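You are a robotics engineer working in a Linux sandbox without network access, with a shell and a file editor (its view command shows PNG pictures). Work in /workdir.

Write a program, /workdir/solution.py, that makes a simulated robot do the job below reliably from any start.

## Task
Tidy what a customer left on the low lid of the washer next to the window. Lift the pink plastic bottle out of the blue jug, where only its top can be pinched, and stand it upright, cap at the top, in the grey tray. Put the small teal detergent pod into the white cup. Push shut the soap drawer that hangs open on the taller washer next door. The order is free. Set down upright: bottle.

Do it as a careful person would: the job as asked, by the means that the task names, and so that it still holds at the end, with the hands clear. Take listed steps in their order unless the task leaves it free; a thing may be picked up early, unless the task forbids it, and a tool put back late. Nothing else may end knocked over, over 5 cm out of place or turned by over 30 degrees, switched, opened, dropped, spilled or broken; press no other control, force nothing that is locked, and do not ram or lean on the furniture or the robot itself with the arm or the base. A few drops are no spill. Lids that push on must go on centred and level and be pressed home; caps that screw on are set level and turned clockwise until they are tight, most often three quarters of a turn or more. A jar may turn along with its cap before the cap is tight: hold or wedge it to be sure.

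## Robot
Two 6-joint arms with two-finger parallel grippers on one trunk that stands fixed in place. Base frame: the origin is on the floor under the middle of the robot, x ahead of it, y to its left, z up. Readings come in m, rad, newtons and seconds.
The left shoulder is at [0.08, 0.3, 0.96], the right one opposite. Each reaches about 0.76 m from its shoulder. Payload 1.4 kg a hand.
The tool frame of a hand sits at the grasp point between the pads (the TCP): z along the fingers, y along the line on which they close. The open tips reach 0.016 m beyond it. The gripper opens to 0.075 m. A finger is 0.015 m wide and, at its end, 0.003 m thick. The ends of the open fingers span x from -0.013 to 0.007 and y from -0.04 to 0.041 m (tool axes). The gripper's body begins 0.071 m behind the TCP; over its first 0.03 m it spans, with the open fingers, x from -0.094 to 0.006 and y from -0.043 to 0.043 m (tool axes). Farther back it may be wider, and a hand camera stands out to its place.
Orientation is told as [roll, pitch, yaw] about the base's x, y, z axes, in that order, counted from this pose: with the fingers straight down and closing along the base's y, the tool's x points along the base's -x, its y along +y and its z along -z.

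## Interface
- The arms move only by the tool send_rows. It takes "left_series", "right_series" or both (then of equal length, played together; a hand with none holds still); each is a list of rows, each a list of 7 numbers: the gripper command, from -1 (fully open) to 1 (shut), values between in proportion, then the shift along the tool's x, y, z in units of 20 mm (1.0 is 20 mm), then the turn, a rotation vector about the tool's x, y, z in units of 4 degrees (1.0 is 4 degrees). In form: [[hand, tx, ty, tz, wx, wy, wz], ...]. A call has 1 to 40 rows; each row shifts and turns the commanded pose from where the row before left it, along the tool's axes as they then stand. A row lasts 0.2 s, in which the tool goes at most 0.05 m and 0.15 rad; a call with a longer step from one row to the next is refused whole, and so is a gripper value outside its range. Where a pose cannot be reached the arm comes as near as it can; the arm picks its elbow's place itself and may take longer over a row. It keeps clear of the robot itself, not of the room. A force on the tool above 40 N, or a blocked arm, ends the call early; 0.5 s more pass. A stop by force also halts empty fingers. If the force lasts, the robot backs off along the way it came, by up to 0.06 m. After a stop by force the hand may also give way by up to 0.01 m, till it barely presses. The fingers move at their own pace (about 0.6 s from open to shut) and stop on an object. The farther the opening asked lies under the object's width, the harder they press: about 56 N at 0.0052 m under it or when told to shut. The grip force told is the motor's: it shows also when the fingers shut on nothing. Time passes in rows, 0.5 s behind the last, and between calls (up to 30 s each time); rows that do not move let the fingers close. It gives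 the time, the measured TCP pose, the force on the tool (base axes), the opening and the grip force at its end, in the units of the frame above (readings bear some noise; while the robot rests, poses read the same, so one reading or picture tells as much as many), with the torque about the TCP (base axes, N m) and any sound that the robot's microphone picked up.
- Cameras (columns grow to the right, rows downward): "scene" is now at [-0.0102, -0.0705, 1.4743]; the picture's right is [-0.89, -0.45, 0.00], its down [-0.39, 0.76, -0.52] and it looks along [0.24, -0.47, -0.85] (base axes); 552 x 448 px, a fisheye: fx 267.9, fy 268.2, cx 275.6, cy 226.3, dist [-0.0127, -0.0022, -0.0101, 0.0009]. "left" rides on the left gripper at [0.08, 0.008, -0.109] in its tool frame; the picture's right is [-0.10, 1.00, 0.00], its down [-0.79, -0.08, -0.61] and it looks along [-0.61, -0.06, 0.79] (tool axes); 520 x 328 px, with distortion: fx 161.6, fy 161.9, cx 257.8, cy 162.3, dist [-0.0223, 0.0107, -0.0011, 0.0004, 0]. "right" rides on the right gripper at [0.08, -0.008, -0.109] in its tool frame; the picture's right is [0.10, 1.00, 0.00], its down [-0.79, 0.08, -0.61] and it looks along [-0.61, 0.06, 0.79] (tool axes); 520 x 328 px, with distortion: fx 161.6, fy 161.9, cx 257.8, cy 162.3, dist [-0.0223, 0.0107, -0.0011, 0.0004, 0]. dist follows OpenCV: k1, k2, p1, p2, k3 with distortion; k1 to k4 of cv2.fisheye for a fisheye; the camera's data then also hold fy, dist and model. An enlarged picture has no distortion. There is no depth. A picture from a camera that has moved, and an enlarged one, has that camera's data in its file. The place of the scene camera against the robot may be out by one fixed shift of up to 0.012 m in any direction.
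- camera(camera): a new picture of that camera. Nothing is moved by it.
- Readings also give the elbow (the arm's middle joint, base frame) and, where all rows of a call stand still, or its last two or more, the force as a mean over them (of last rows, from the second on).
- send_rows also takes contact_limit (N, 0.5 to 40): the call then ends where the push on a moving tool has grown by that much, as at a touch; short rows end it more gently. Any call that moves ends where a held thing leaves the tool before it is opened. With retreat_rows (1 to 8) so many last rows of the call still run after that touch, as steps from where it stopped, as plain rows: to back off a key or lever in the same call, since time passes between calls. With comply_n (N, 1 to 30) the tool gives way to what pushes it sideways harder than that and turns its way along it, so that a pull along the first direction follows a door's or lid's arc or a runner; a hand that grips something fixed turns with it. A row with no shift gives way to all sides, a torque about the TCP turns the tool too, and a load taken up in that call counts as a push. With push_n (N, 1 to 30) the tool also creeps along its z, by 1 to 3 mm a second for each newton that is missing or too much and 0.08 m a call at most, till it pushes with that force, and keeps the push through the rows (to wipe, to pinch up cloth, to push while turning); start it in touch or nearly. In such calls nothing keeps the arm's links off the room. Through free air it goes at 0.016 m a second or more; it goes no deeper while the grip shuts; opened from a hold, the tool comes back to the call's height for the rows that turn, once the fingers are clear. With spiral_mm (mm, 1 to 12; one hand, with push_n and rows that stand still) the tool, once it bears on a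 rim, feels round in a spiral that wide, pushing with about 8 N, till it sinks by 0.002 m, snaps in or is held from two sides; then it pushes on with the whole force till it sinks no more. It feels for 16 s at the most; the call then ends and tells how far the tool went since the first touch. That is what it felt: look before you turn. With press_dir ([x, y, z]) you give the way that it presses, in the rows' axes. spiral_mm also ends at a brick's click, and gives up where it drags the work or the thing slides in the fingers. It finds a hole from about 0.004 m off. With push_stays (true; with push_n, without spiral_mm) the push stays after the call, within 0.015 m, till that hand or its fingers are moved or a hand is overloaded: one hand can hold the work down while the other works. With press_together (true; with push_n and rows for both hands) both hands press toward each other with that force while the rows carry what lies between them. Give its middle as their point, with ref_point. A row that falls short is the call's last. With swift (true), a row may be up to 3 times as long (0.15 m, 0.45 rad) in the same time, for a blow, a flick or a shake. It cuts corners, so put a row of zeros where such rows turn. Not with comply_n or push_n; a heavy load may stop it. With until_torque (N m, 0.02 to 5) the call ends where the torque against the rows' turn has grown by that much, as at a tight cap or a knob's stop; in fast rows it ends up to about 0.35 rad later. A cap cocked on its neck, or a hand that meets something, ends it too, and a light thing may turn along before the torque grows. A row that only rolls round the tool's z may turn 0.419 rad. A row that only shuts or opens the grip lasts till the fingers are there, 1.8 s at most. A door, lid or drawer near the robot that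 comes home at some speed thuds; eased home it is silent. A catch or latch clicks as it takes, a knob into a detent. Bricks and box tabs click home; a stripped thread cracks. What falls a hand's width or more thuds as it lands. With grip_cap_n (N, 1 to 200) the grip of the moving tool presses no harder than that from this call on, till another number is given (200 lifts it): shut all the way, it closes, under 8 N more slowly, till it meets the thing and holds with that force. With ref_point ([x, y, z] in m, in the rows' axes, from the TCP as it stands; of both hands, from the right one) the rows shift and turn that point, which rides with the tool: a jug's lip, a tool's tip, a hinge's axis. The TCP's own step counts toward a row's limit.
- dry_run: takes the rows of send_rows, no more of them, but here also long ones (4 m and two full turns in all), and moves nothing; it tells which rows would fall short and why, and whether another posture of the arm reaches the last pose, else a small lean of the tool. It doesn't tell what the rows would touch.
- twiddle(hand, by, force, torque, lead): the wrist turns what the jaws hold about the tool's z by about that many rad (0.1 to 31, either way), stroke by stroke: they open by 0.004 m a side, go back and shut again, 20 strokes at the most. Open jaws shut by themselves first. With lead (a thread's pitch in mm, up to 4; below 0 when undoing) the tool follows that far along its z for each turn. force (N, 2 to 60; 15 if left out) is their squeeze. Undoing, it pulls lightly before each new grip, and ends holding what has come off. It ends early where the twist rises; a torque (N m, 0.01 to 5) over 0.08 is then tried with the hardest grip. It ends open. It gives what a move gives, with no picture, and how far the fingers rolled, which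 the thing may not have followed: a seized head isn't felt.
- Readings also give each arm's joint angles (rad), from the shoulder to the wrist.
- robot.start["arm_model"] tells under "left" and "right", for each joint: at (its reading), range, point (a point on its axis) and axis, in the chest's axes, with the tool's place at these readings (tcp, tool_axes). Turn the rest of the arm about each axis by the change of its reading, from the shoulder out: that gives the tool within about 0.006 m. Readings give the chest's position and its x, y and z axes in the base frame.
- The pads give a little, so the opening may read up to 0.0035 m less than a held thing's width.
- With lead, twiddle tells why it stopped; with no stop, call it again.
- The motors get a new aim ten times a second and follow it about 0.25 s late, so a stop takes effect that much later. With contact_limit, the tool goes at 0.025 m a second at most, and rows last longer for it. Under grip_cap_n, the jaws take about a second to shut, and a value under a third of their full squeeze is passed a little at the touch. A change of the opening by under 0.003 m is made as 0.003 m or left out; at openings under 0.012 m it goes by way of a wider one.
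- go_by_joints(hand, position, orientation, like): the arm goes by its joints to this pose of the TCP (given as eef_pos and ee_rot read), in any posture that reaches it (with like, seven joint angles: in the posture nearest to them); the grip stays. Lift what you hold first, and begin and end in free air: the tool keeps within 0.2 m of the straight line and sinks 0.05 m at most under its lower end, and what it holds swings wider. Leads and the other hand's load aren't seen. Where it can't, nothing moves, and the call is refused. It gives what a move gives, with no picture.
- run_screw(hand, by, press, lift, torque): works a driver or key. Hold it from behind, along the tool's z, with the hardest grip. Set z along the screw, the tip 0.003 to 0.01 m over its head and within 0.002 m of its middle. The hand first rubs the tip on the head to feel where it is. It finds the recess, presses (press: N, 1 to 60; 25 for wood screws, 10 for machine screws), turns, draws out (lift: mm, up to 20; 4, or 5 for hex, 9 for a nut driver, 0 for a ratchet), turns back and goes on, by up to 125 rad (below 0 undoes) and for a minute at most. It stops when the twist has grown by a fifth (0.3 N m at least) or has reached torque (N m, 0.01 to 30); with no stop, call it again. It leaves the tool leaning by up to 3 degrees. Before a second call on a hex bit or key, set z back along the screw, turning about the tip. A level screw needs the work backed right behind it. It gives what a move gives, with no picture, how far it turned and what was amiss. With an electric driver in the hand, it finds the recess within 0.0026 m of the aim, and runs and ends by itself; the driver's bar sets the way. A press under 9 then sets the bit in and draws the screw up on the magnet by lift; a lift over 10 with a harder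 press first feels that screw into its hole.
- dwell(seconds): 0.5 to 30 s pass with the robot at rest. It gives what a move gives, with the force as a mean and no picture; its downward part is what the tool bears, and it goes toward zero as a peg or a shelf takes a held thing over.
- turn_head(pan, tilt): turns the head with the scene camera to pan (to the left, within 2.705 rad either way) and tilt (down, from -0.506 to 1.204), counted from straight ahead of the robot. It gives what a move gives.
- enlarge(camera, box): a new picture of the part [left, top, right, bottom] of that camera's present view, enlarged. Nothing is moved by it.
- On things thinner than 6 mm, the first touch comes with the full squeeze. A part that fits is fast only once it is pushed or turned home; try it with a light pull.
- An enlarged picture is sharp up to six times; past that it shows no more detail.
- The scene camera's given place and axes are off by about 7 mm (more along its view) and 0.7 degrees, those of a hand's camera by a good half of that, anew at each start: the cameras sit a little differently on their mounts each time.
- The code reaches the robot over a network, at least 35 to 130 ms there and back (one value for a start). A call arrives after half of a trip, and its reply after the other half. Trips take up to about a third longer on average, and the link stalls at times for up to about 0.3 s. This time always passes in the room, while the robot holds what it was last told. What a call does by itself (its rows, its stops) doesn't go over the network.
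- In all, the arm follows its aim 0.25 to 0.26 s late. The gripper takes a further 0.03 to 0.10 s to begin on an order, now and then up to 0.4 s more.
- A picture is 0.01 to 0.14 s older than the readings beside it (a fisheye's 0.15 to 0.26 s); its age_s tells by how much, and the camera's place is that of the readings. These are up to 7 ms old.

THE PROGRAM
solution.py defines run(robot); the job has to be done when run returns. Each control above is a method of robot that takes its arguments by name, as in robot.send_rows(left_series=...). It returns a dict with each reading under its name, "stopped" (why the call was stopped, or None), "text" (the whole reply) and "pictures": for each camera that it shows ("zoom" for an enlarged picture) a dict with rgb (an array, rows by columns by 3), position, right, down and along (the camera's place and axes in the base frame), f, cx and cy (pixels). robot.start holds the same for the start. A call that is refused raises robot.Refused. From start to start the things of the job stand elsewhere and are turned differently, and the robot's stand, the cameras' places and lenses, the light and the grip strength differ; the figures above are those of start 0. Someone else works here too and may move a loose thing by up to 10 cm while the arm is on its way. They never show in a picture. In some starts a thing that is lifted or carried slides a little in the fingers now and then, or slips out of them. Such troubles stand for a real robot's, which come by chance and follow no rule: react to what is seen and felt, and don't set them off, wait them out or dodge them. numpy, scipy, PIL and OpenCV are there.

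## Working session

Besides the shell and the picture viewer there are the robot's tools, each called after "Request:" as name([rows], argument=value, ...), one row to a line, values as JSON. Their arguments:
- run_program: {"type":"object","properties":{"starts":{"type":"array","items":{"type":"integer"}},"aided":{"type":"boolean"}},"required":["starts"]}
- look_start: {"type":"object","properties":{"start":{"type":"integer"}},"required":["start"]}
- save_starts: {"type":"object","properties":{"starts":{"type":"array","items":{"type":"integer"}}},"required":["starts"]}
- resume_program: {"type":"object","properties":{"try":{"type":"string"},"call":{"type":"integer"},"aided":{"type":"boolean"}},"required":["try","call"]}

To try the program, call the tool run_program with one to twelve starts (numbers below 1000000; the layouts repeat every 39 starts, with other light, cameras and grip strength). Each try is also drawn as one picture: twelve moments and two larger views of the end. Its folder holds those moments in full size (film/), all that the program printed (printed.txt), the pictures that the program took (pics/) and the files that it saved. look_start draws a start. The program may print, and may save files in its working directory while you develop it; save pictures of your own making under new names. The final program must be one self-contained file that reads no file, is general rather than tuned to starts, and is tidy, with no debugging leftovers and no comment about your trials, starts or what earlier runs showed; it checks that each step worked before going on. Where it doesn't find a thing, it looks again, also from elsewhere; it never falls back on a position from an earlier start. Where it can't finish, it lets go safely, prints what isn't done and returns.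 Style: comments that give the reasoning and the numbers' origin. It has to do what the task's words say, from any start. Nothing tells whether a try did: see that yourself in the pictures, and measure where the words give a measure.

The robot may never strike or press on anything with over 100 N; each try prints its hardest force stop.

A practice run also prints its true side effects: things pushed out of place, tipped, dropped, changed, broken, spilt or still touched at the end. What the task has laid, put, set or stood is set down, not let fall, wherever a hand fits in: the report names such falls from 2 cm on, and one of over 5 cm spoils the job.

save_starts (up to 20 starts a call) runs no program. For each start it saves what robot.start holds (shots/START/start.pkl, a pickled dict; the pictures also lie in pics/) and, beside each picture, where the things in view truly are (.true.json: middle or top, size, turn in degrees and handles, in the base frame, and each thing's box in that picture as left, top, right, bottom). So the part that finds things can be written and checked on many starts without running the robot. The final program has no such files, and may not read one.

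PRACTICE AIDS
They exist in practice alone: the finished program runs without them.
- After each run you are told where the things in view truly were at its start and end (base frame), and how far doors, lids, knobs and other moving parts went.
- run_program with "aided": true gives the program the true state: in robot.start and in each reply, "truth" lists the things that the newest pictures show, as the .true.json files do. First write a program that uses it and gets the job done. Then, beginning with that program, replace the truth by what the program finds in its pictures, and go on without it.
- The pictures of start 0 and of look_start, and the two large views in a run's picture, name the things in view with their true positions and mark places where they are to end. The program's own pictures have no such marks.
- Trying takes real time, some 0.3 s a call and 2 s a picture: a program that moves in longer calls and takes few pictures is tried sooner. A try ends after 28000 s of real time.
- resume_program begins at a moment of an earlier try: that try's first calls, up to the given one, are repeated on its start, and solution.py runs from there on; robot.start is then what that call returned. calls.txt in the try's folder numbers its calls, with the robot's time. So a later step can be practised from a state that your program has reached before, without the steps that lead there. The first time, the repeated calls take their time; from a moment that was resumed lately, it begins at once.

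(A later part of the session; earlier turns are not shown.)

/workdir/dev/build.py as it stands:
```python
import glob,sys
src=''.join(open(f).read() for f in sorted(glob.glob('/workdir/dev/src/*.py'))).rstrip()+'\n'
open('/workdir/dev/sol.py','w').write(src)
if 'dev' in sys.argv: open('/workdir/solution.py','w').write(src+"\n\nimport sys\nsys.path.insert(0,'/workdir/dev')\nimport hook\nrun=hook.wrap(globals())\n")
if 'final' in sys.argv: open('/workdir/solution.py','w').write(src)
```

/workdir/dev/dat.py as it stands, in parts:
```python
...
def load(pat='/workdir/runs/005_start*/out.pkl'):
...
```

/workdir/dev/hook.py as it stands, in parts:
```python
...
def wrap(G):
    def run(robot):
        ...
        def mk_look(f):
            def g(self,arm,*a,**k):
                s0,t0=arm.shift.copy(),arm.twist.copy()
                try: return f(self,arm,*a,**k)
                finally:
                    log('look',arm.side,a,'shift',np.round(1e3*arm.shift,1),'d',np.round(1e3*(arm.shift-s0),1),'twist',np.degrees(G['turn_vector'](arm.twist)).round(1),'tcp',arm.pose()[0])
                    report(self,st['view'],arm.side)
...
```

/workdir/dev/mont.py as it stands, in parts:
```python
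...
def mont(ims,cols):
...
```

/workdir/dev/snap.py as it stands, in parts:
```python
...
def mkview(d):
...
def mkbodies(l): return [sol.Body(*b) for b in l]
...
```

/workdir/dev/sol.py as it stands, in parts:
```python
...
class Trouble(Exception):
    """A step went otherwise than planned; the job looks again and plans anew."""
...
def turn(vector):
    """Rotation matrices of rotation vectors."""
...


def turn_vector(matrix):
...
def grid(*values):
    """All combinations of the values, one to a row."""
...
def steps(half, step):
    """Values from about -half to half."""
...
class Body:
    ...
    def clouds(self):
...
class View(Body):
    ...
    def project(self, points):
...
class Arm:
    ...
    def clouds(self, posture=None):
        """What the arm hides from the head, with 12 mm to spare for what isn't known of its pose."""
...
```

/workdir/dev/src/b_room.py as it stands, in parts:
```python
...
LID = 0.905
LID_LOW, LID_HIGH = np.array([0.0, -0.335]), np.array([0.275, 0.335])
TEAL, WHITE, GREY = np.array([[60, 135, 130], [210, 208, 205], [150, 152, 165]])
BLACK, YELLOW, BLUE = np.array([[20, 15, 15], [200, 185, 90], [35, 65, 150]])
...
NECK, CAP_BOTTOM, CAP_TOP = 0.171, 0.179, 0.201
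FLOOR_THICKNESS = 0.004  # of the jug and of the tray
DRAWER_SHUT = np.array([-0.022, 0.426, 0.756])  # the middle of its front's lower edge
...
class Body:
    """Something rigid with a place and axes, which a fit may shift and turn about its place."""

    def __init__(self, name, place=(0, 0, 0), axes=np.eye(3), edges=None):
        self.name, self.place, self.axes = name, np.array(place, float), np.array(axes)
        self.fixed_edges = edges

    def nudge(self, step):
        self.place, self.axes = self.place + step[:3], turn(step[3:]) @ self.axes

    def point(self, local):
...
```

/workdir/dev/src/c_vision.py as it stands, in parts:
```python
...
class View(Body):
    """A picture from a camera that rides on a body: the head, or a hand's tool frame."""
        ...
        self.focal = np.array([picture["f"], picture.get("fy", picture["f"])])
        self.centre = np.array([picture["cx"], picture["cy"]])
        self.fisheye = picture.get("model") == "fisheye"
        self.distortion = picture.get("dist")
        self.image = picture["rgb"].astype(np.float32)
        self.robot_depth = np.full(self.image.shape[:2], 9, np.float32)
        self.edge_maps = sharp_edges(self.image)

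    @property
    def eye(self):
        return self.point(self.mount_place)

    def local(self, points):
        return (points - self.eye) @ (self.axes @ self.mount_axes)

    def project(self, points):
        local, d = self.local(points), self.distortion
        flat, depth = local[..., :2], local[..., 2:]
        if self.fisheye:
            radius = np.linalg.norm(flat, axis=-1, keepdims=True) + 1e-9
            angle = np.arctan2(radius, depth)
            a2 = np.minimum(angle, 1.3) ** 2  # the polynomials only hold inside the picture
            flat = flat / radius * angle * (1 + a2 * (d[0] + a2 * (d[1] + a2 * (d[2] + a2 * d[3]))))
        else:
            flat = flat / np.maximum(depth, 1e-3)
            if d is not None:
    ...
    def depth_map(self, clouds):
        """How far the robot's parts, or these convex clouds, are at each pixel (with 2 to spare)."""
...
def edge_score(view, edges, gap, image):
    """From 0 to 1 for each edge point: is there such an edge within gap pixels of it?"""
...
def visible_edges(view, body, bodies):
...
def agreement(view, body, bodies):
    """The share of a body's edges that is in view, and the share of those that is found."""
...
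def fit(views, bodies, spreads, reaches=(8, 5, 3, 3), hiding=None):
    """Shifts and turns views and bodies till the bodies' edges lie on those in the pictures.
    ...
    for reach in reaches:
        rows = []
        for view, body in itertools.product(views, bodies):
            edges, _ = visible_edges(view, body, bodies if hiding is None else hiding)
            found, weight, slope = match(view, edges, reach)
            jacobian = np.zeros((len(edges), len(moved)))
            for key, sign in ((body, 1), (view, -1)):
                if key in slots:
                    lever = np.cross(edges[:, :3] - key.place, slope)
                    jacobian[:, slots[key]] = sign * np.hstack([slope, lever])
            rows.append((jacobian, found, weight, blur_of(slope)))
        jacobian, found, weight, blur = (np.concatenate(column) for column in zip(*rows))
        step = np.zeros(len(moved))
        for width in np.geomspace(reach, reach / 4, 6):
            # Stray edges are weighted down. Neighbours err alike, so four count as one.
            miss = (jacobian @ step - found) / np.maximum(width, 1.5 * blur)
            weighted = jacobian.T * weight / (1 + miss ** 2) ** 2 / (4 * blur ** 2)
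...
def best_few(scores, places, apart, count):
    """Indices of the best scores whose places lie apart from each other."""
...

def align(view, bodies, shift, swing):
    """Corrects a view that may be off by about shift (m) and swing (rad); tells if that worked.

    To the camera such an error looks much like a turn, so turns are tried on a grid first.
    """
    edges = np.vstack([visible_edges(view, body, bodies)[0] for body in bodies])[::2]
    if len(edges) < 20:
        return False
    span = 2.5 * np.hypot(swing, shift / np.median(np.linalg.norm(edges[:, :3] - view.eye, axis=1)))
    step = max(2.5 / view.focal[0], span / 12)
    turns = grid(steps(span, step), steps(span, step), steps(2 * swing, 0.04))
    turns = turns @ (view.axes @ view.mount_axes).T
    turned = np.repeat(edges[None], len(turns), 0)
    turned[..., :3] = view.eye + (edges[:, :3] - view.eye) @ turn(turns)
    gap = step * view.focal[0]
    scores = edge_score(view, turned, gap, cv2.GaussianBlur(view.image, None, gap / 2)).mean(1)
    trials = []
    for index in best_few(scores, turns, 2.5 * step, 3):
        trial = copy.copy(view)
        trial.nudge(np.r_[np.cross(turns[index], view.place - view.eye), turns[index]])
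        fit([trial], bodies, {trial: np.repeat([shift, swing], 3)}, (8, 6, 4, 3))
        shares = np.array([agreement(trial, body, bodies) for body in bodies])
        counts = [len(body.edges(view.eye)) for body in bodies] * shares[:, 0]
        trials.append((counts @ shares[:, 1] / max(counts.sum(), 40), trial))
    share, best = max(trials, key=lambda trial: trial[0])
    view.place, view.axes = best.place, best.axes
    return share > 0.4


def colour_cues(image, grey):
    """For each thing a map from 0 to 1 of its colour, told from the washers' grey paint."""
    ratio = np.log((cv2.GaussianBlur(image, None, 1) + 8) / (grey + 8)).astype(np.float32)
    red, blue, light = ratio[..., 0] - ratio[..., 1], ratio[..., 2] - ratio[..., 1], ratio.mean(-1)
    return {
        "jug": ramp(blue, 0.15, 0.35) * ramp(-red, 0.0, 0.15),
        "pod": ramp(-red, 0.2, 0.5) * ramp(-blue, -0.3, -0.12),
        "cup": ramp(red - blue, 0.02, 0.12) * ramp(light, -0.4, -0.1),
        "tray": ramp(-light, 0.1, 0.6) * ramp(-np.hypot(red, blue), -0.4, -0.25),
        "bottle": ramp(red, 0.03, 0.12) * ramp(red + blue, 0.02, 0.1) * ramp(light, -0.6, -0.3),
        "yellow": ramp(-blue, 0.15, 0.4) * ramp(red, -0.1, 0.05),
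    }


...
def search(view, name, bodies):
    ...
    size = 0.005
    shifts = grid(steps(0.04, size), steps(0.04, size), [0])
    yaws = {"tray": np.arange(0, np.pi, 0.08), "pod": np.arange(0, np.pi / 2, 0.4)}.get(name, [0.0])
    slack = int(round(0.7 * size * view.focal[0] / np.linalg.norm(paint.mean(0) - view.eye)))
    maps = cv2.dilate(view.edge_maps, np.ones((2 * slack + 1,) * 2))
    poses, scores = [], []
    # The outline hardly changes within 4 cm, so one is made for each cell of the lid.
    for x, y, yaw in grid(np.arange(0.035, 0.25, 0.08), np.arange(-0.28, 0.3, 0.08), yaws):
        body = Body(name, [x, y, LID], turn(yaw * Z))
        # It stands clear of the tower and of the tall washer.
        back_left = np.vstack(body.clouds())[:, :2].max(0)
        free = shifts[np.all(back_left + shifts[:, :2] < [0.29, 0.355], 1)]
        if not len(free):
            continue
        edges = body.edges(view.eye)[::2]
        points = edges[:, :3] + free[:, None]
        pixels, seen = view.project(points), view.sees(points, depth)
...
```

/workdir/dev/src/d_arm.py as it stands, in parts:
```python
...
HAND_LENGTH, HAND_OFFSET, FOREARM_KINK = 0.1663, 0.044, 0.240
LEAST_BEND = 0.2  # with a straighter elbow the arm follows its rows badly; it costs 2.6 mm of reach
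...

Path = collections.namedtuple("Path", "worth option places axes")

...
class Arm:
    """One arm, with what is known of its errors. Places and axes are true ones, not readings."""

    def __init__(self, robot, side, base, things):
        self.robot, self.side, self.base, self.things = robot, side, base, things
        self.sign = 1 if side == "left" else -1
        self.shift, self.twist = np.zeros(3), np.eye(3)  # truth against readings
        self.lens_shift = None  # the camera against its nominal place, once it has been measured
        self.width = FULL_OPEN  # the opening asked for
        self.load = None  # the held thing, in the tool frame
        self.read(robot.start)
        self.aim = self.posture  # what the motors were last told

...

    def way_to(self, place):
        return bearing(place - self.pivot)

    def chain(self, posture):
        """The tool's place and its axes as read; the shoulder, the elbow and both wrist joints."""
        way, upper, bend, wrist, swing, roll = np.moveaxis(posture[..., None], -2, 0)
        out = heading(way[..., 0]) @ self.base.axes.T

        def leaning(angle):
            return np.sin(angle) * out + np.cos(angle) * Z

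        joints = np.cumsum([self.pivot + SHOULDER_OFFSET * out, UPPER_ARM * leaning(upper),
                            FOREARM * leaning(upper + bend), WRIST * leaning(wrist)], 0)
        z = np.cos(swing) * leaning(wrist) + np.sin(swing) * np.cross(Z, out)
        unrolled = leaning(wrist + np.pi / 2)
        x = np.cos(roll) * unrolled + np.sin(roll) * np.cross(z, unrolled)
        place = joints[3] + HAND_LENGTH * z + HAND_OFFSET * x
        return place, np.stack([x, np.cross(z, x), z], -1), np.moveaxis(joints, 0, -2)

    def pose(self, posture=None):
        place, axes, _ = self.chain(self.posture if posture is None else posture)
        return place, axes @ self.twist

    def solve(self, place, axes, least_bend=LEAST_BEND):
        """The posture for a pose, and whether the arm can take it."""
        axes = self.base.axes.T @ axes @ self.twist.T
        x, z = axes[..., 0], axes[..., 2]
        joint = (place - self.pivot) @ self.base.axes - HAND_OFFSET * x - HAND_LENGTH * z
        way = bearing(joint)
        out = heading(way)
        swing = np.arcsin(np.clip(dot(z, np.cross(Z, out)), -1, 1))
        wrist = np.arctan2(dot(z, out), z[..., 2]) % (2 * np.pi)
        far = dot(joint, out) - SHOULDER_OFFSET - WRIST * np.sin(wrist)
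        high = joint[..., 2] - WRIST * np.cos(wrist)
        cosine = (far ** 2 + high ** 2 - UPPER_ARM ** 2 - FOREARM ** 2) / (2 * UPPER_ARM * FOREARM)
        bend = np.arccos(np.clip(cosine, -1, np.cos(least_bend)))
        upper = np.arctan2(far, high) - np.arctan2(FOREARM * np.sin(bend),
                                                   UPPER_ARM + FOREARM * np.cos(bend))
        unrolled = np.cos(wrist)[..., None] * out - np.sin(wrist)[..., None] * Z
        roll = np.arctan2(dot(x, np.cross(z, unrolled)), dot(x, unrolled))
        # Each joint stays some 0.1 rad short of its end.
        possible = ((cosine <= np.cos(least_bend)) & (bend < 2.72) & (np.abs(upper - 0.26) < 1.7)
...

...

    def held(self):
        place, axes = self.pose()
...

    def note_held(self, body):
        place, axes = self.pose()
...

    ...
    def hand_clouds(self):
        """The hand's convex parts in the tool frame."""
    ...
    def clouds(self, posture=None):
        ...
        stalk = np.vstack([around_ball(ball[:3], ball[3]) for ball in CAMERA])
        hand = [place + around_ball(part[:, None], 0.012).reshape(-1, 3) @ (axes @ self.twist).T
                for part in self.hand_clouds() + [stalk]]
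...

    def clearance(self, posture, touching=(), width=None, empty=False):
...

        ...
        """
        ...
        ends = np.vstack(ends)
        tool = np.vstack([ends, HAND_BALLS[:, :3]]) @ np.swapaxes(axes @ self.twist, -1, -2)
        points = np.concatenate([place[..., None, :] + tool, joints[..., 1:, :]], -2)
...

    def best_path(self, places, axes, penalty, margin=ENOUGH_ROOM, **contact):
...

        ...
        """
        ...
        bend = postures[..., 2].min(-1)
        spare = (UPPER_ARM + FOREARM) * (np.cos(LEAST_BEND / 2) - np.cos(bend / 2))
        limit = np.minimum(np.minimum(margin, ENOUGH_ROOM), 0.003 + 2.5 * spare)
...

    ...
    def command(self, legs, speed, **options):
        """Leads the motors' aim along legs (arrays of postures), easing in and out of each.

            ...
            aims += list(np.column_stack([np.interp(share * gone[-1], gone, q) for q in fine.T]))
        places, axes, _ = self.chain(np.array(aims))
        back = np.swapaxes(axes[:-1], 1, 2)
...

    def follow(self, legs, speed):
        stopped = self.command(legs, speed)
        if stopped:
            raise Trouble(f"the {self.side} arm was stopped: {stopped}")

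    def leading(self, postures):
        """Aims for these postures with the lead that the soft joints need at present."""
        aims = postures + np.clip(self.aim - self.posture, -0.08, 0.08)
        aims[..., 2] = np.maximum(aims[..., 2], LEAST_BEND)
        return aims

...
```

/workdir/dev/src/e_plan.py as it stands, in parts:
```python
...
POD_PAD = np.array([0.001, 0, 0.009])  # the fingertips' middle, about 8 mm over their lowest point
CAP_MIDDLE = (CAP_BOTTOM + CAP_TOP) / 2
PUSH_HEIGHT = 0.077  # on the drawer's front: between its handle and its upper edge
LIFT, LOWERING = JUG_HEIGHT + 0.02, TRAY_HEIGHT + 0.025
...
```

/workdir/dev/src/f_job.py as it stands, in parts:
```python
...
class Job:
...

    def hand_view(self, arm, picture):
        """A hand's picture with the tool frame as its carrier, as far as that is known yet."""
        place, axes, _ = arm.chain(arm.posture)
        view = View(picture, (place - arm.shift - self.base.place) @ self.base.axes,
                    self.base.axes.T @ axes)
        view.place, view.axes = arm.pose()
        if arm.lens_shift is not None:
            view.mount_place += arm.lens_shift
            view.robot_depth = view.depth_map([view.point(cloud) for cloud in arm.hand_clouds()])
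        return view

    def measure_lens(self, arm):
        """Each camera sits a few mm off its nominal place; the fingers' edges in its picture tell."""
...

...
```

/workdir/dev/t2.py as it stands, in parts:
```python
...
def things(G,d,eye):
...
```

```bash
cd /workdir/dev; cat > ed.py <<'EOF'
def sub(p,*pairs):
    p='/workdir/dev/'+p; s=open(p).read()
    for a,b in zip(pairs[::2],pairs[1::2]):
        if isinstance(a,tuple):
            i=s.index(a[0]); j=s.index(a[1],i) if a[1] else len(s); s=s[:i]+b+s[j:]
        else:
            assert a in s,a
            s=s.replace(a,b)
    open(p,'w').write(s)
EOF
python - <<'EOF'
from ed import sub
sub('src/d_arm.py',
'''Path = collections''','''# How far the six joints (rad) and the shoulder (m) may truly lie from what is read: before the
# first look, and anew from one look to the next. The wrist's lean adds up three joints.
LEANS_ADD = np.eye(9) + np.outer(np.eye(9)[3], np.eye(9)[1] + np.eye(9)[2])
FIRST_DOUBT, NEW_DOUBT = (LEANS_ADD @ np.diag(np.square(spread)) @ LEANS_ADD.T for spread in (
    [0.02, 0.02, 0.02, 0.05, 0.03, 0.03, 0.006, 0.006, 0.005],
    [0.003, 0.003, 0.003, 0.006, 0.006, 0.006, 0.002, 0.002, 0.002]))

Path = collections''',
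'Places and axes are true ones, not readings.','Poses and postures are true ones, not readings.',
'''        self.shift, self.twist = np.zeros(3), np.eye(3)  # truth against readings
''','''        self.offsets, self.shift = np.zeros(6), np.zeros(3)  # of the joints and of the shoulder
        self.doubt = FIRST_DOUBT
''',
'''        self.read(robot.start)
''','''        self.way_out = None  # the pose to go back to, while the hand is in among the things
        self.read(robot.start)
''',
"The tool's place and its axes as read; the shoulder","The tool's place and axes, and the shoulder",
('    def pose(self','    def solve'),'''    def pose(self, posture=None):
        return self.chain(self.posture if posture is None else posture)[:2]

''',
'self.base.axes.T @ axes @ self.twist.T','self.base.axes.T @ axes',
'''        x, z = axes[..., 0], axes[..., 2]
''','''        x, z = axes[..., 0], axes[..., 2]
        straightest = np.cos(self.least_bend)
''',
'def solve(self, place, axes, least_bend=LEAST_BEND):','def solve(self, place, axes):',
'np.cos(least_bend)))\n        upper','straightest))\n        upper',
('        # Each joint stays some','    def held'),'''        posture = np.stack(np.broadcast_arrays(way, upper, bend, wrist, swing, roll), -1)
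        # Each motor stays some 0.1 rad short of its end.
        way, upper, bend, wrist, swing, roll = np.moveaxis(posture - self.offsets, -1, 0)
        return posture, ((cosine <= straightest) & (bend < 2.72) & (np.abs(upper - 0.26) < 1.7)
                         & (np.abs(wrist - upper - bend - FOREARM_KINK) < 1.45) & (np.abs(way) < 2.45)
                         & (np.abs(swing) < 1.4) & (np.abs(roll) < 1.95))

    def read(self, reply):
        angles = Rotation.from_euler("xyz", reply[self.side + "_ee_rot"]).as_matrix()
        self.read_pose = np.array(reply[self.side + "_eef_pos"]), angles @ np.diag([-1, 1, -1])
        motors = self.solve(self.base.point(self.read_pose[0]) + self.shift,
                            self.base.axes @ self.read_pose[1], 0)[0]
        self.posture = motors + self.offsets
        self.gap = reply[self.side + "_grip_width"]
        self.squeeze = reply[self.side + "_finger_force"]
        self.force = self.base.axes @ reply[self.side + "_force"]
        self.heard = reply.get("heard", "")

    def correct(self, place, axes):
        """Lays the error that a look has found to the joints and the shoulder (a Kalman filter)."""
        def miss(step):
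            here, here_axes = self.pose(self.posture + step[:6])
            return np.r_[place - here - step[6:], turn_vector(axes @ here_axes.T)]

        slope = np.column_stack([miss(-1e-5 * each) - miss(1e-5 * each) for each in np.eye(9)]) / 2e-5
        doubt = self.doubt + NEW_DOUBT
        noise = np.diag(np.repeat([0.0005, 0.002], 3) ** 2)
        gain = doubt @ slope.T @ np.linalg.inv(slope @ doubt @ slope.T + noise)
        step = gain @ miss(np.zeros(9))
        self.doubt = doubt - gain @ slope @ doubt
        self.shift = self.shift + step[6:]
        self.offsets, self.posture, self.aim = (
            each + step[:6] for each in (self.offsets, self.posture, self.aim))

''',
'def solve(self, place, axes):','def solve(self, place, axes, least_bend=None):',
'np.cos(self.least_bend)','np.cos(self.least_bend if least_bend is None else least_bend)',
'''    def way_to(self''','''    @property
    def least_bend(self):
        return LEAST_BEND + max(self.offsets[2], -0.1)

    def way_to(self''',
'(axes @ self.twist).T','axes.T','np.swapaxes(axes @ self.twist, -1, -2)','np.swapaxes(axes, -1, -2)',
'np.cos(LEAST_BEND / 2)','np.cos(self.least_bend / 2)',
'np.maximum(aims[..., 2], LEAST_BEND)','np.maximum(aims[..., 2], self.least_bend)',
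'''self.chain(np.array(aims))''','''self.chain(np.array(aims) - self.offsets)''',
'''        stopped = self.command(legs, speed)
''','''        stopped = self.command(legs, speed)
        if self.load and not self.holds():
            name, self.load = self.load.name, None
            raise Trouble(f"the {name} slipped out of the fingers")
''',
'''    def note_held(self''','''    def holds(self):
        """Empty fingers press with next to nothing, or have shut further than any of the things."""
        return self.gap > 0.02 and self.squeeze > 0.8

    def note_held(self''')
sub('src/b_room.py',
'''    def nudge(self, step):
        self.place, self.axes = self.place + step[:3], turn(step[3:]) @ self.axes
''','''    @property
    def hinge(self):
        """What it turns about: the bottle about its cap, by which it is held."""
        return self.point(CAP_MIDDLE * Z) if self.name == "bottle" else self.place

    def nudge(self, step):
        rotation = turn(step[3:])
        self.place = self.hinge + step[:3] + rotation @ (self.place - self.hinge)
        self.axes = rotation @ self.axes
''',' about its place."""','."""',
'''FLOOR_THICKNESS =''','''CAP_MIDDLE = (CAP_BOTTOM + CAP_TOP) / 2
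FLOOR_THICKNESS =''','''LID_LOW, LID_HIGH = np.array([0.0, -0.335]), np.array([0.275, 0.335])
''','')
sub('src/e_plan.py','''CAP_MIDDLE = (CAP_BOTTOM + CAP_TOP) / 2
''','')
sub('src/c_vision.py','edges[:, :3] - key.place','edges[:, :3] - key.hinge',
('def align(view','def colour_cues'),'''def align(view, bodies, shift, swing):
    """Corrects a view that may be off by about shift (m) and swing (rad); tells if that worked.

    To the camera such an error looks much like a turn, so turns are tried on a grid first. With
    things close by that may not do, and then it is tried from places round about as well.
    """
    edges = np.vstack([visible_edges(view, body, bodies)[0] for body in bodies])[::2]
    if len(edges) < 15:
        return False
    span = 2.5 * np.hypot(swing, shift / np.median(np.linalg.norm(edges[:, :3] - view.eye, axis=1)))
    step = max(2.5 / view.focal[0], span / 12)
    turns = grid(steps(span, step), steps(span, step), steps(2 * swing, 0.04))
    turns = turns @ (view.axes @ view.mount_axes).T
    gap = step * view.focal[0]
    blurred = cv2.GaussianBlur(view.image, None, gap / 2)
    turned = np.repeat(edges[None], len(turns), 0)
    best_share, best = 0, view
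    for offset in 2 * shift * np.vstack([np.zeros(3), np.eye(3), -np.eye(3)]):
        turned[..., :3] = view.eye + (edges[:, :3] - view.eye - offset) @ turn(turns)
        for index in best_few(edge_score(view, turned, gap, blurred).mean(1), turns, 2.5 * step, 2):
            trial = copy.copy(view)
            trial.nudge(np.r_[offset + np.cross(turns[index], view.place - view.eye), turns[index]])
            fit([trial], bodies, {trial: np.repeat([shift, swing], 3)}, (8, 6, 4, 3))
            shown, found = np.array([agreement(trial, body, bodies) for body in bodies]).T
            counts = shown * [len(body.edges(view.eye)) for body in bodies]
            share = counts @ found / max(counts.sum(), 30)
            if share > best_share:
                best_share, best = share, trial
        if best_share > 0.8:
            break
    align.last = best_share
    if best_share > 0.6:
        view.place, view.axes = best.place, best.axes
    return best_share > 0.6


''',
'''        body = Body(name, [x, y, LID], turn(yaw * Z))''','''        body = Body(name, [x, y, LID], turn(yaw * Z))''')
sub('src/f_job.py',
('    def hand_view','    def measure_lens'),'''    def hand_view(self, arm, picture):
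        """A hand's picture with the tool frame as its carrier, as far as that is known yet."""
        view = View(picture, *arm.read_pose)
        view.place, view.axes = arm.pose()
        if arm.lens_shift is not None:
            view.mount_place += arm.lens_shift
            view.robot_depth = view.depth_map([view.point(cloud) for cloud in arm.hand_clouds()])
        return view

''')
sub('hook.py','s0,t0=arm.shift.copy(),arm.twist.copy()','p0,A0=arm.pose()',
"""'shift',np.round(1e3*arm.shift,1),'d',np.round(1e3*(arm.shift-s0),1),'twist',np.degrees(G['turn_vector'](arm.twist)).round(1),'tcp',arm.pose()[0])""",
"""'%.2f'%getattr(G['align'],'last',0),'d',np.round(1e3*(arm.pose()[0]-p0),1),np.degrees(G['turn_vector'](A0.T@arm.pose()[1])).round(1),'off',np.degrees(arm.offsets).round(1),np.round(1e3*arm.shift).astype(int),*(['load',np.round(1e3*arm.load.hinge,1),np.degrees(np.arctan2(arm.load.axes[[2,1],2],-arm.load.axes[0,2])).round(1)] if arm.load else []))""")
EOF
grep -n twist src/*.py fake.py u3.py; cat fake.py
```

```text
import sys,time,pickle,io,contextlib,numpy as np,sol
from sol import *
from u3 import world
from kin import rot_of,DOWN
class Fake:
    Refused=RuntimeError
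    def __init__(s,n):
        s.start=pickle.load(open(f'/workdir/shots/{n}/start.pkl','rb')); s.st={k:v for k,v in s.start.items() if k!='pictures'}; s.t=0; s.n=0; s.low=(1,''); s.job=None; s.tilt=0
    def send_rows(s,**k):
        h='left' if 'left_series' in k else 'right'; p=np.array(s.st[h+'_eef_pos']); R=rot_of(s.st[h+'_ee_rot']); rows=k[h+'_series']; assert 1<=len(rows)<=40
        arm=[a for a in s.job.arms if a.side==h][0]; caller=[f.name for f in __import__('traceback').extract_stack()]
        for r in rows:
            assert np.linalg.norm(r[1:4])*.02<=.05 and np.radians(4*np.linalg.norm(r[4:]))<=.15 and -1<=r[0]<=1,r
            p=p+R@r[1:4]*.02; R=R@turn(np.radians(4*np.array(r[4:])))
            if 'travel' in caller:
                q=arm.solve(arm.base.point(p),arm.base.axes@R,0)[0]; s.low=min(s.low,(float(arm.clearance(q)),h+' '+caller[caller.index('travel')-1]+(' '+arm.load.name if arm.load else '')))
            if arm.load and arm.load.name=='bottle': s.tilt=max(s.tilt,np.degrees(np.arccos(min(1,(R@arm.load.axes)[2,2]))))
        w=(1-rows[-1][0])/2*.075
        if w<.03:
            P=arm.base.point(p)
            for n,z,g in(('pod',.01,.042),('bottle',.19,.035)):
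                b=s.job.things.get(n)
                if (b and np.linalg.norm(b.point(z*Z)-P)<.02) or (arm.load and arm.load.name==n): w=g
        s.st.update({h+'_eef_pos':p,h+'_ee_rot':Rotation.from_matrix(R@DOWN).as_euler('xyz'),h+'_grip_width':w}); s.t+=.2*len(rows)+.5; s.n+=1
        return dict(s.st,stopped=None,text='')
    def camera(s,**k): pass
def trial(n):
    th,arms=world(n); r=Fake(n)
    th.setdefault('pod',Body('pod',[0.03,th['jug'].place[1]-0.09,LID]))
    class J(Job):
        def find_washers(s): return arms[0].base
        def survey(s): pass
        def look(s,*a,**k): pass
        def measure_lens(s,arm): arm.lens_shift=np.zeros(3)
        def drawer_is_shut(s): return s.things['drawer'].place[0]>-0.02
    j=J(r); r.job=j; j.things.update(th); t=time.time(); o=io.StringIO()
    with contextlib.redirect_stdout(o): j.work()
    return '%2d %3.0fs %3d calls cpu %2.0f low %.3f %-22s tilt %2.0f'%(n,r.t,r.n,time.time()-t,*r.low,r.tilt)+' '+o.getvalue().replace('\n','; ')
if __name__=='__main__':
    from multiprocessing import Pool
    for l in Pool(2).imap(trial,[int(a) for a in sys.argv[1:]] or range(39)): print(l)
```

```bash
cd /workdir/dev; python build.py; cat > u11.py <<'EOF'
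import sys,cv2,numpy as np,sol,snap
from sol import *
from mont import mont
ims=[]
for a in sys.argv[1:]:
  k,idx=a.split(':'); S=snap.load(k)
  for i in map(int,idx.split(',')):
    v=snap.mkview(S[i]['view']); cup=[b for b in snap.mkbodies(S[i]['bodies']) if b.name=='cup'][0]
    px=v.project(cup.clouds()[0]); lo=np.maximum(px.min(0)-6,0).astype(int); hi=(px.max(0)+6).astype(int)
    im=v.image[lo[1]:hi[1],lo[0]:hi[0]]; sc=260/im.shape[0]
    b=cv2.GaussianBlur(im,None,1.2); r=np.log((b[...,0]+8)/(b[...,1]+8)); r=np.clip(128+1500*(r-np.median(r)),0,255)
    ims+=[cv2.resize(x.astype(np.uint8),(220,260),interpolation=cv2.INTER_CUBIC) for x in(im[...,::-1],np.dstack([r]*3))]
cv2.imwrite('m.png',mont(ims,8))
EOF
python -W ignore u11.py 010_start25:0,26,23,24
```

```text
(no output)
```

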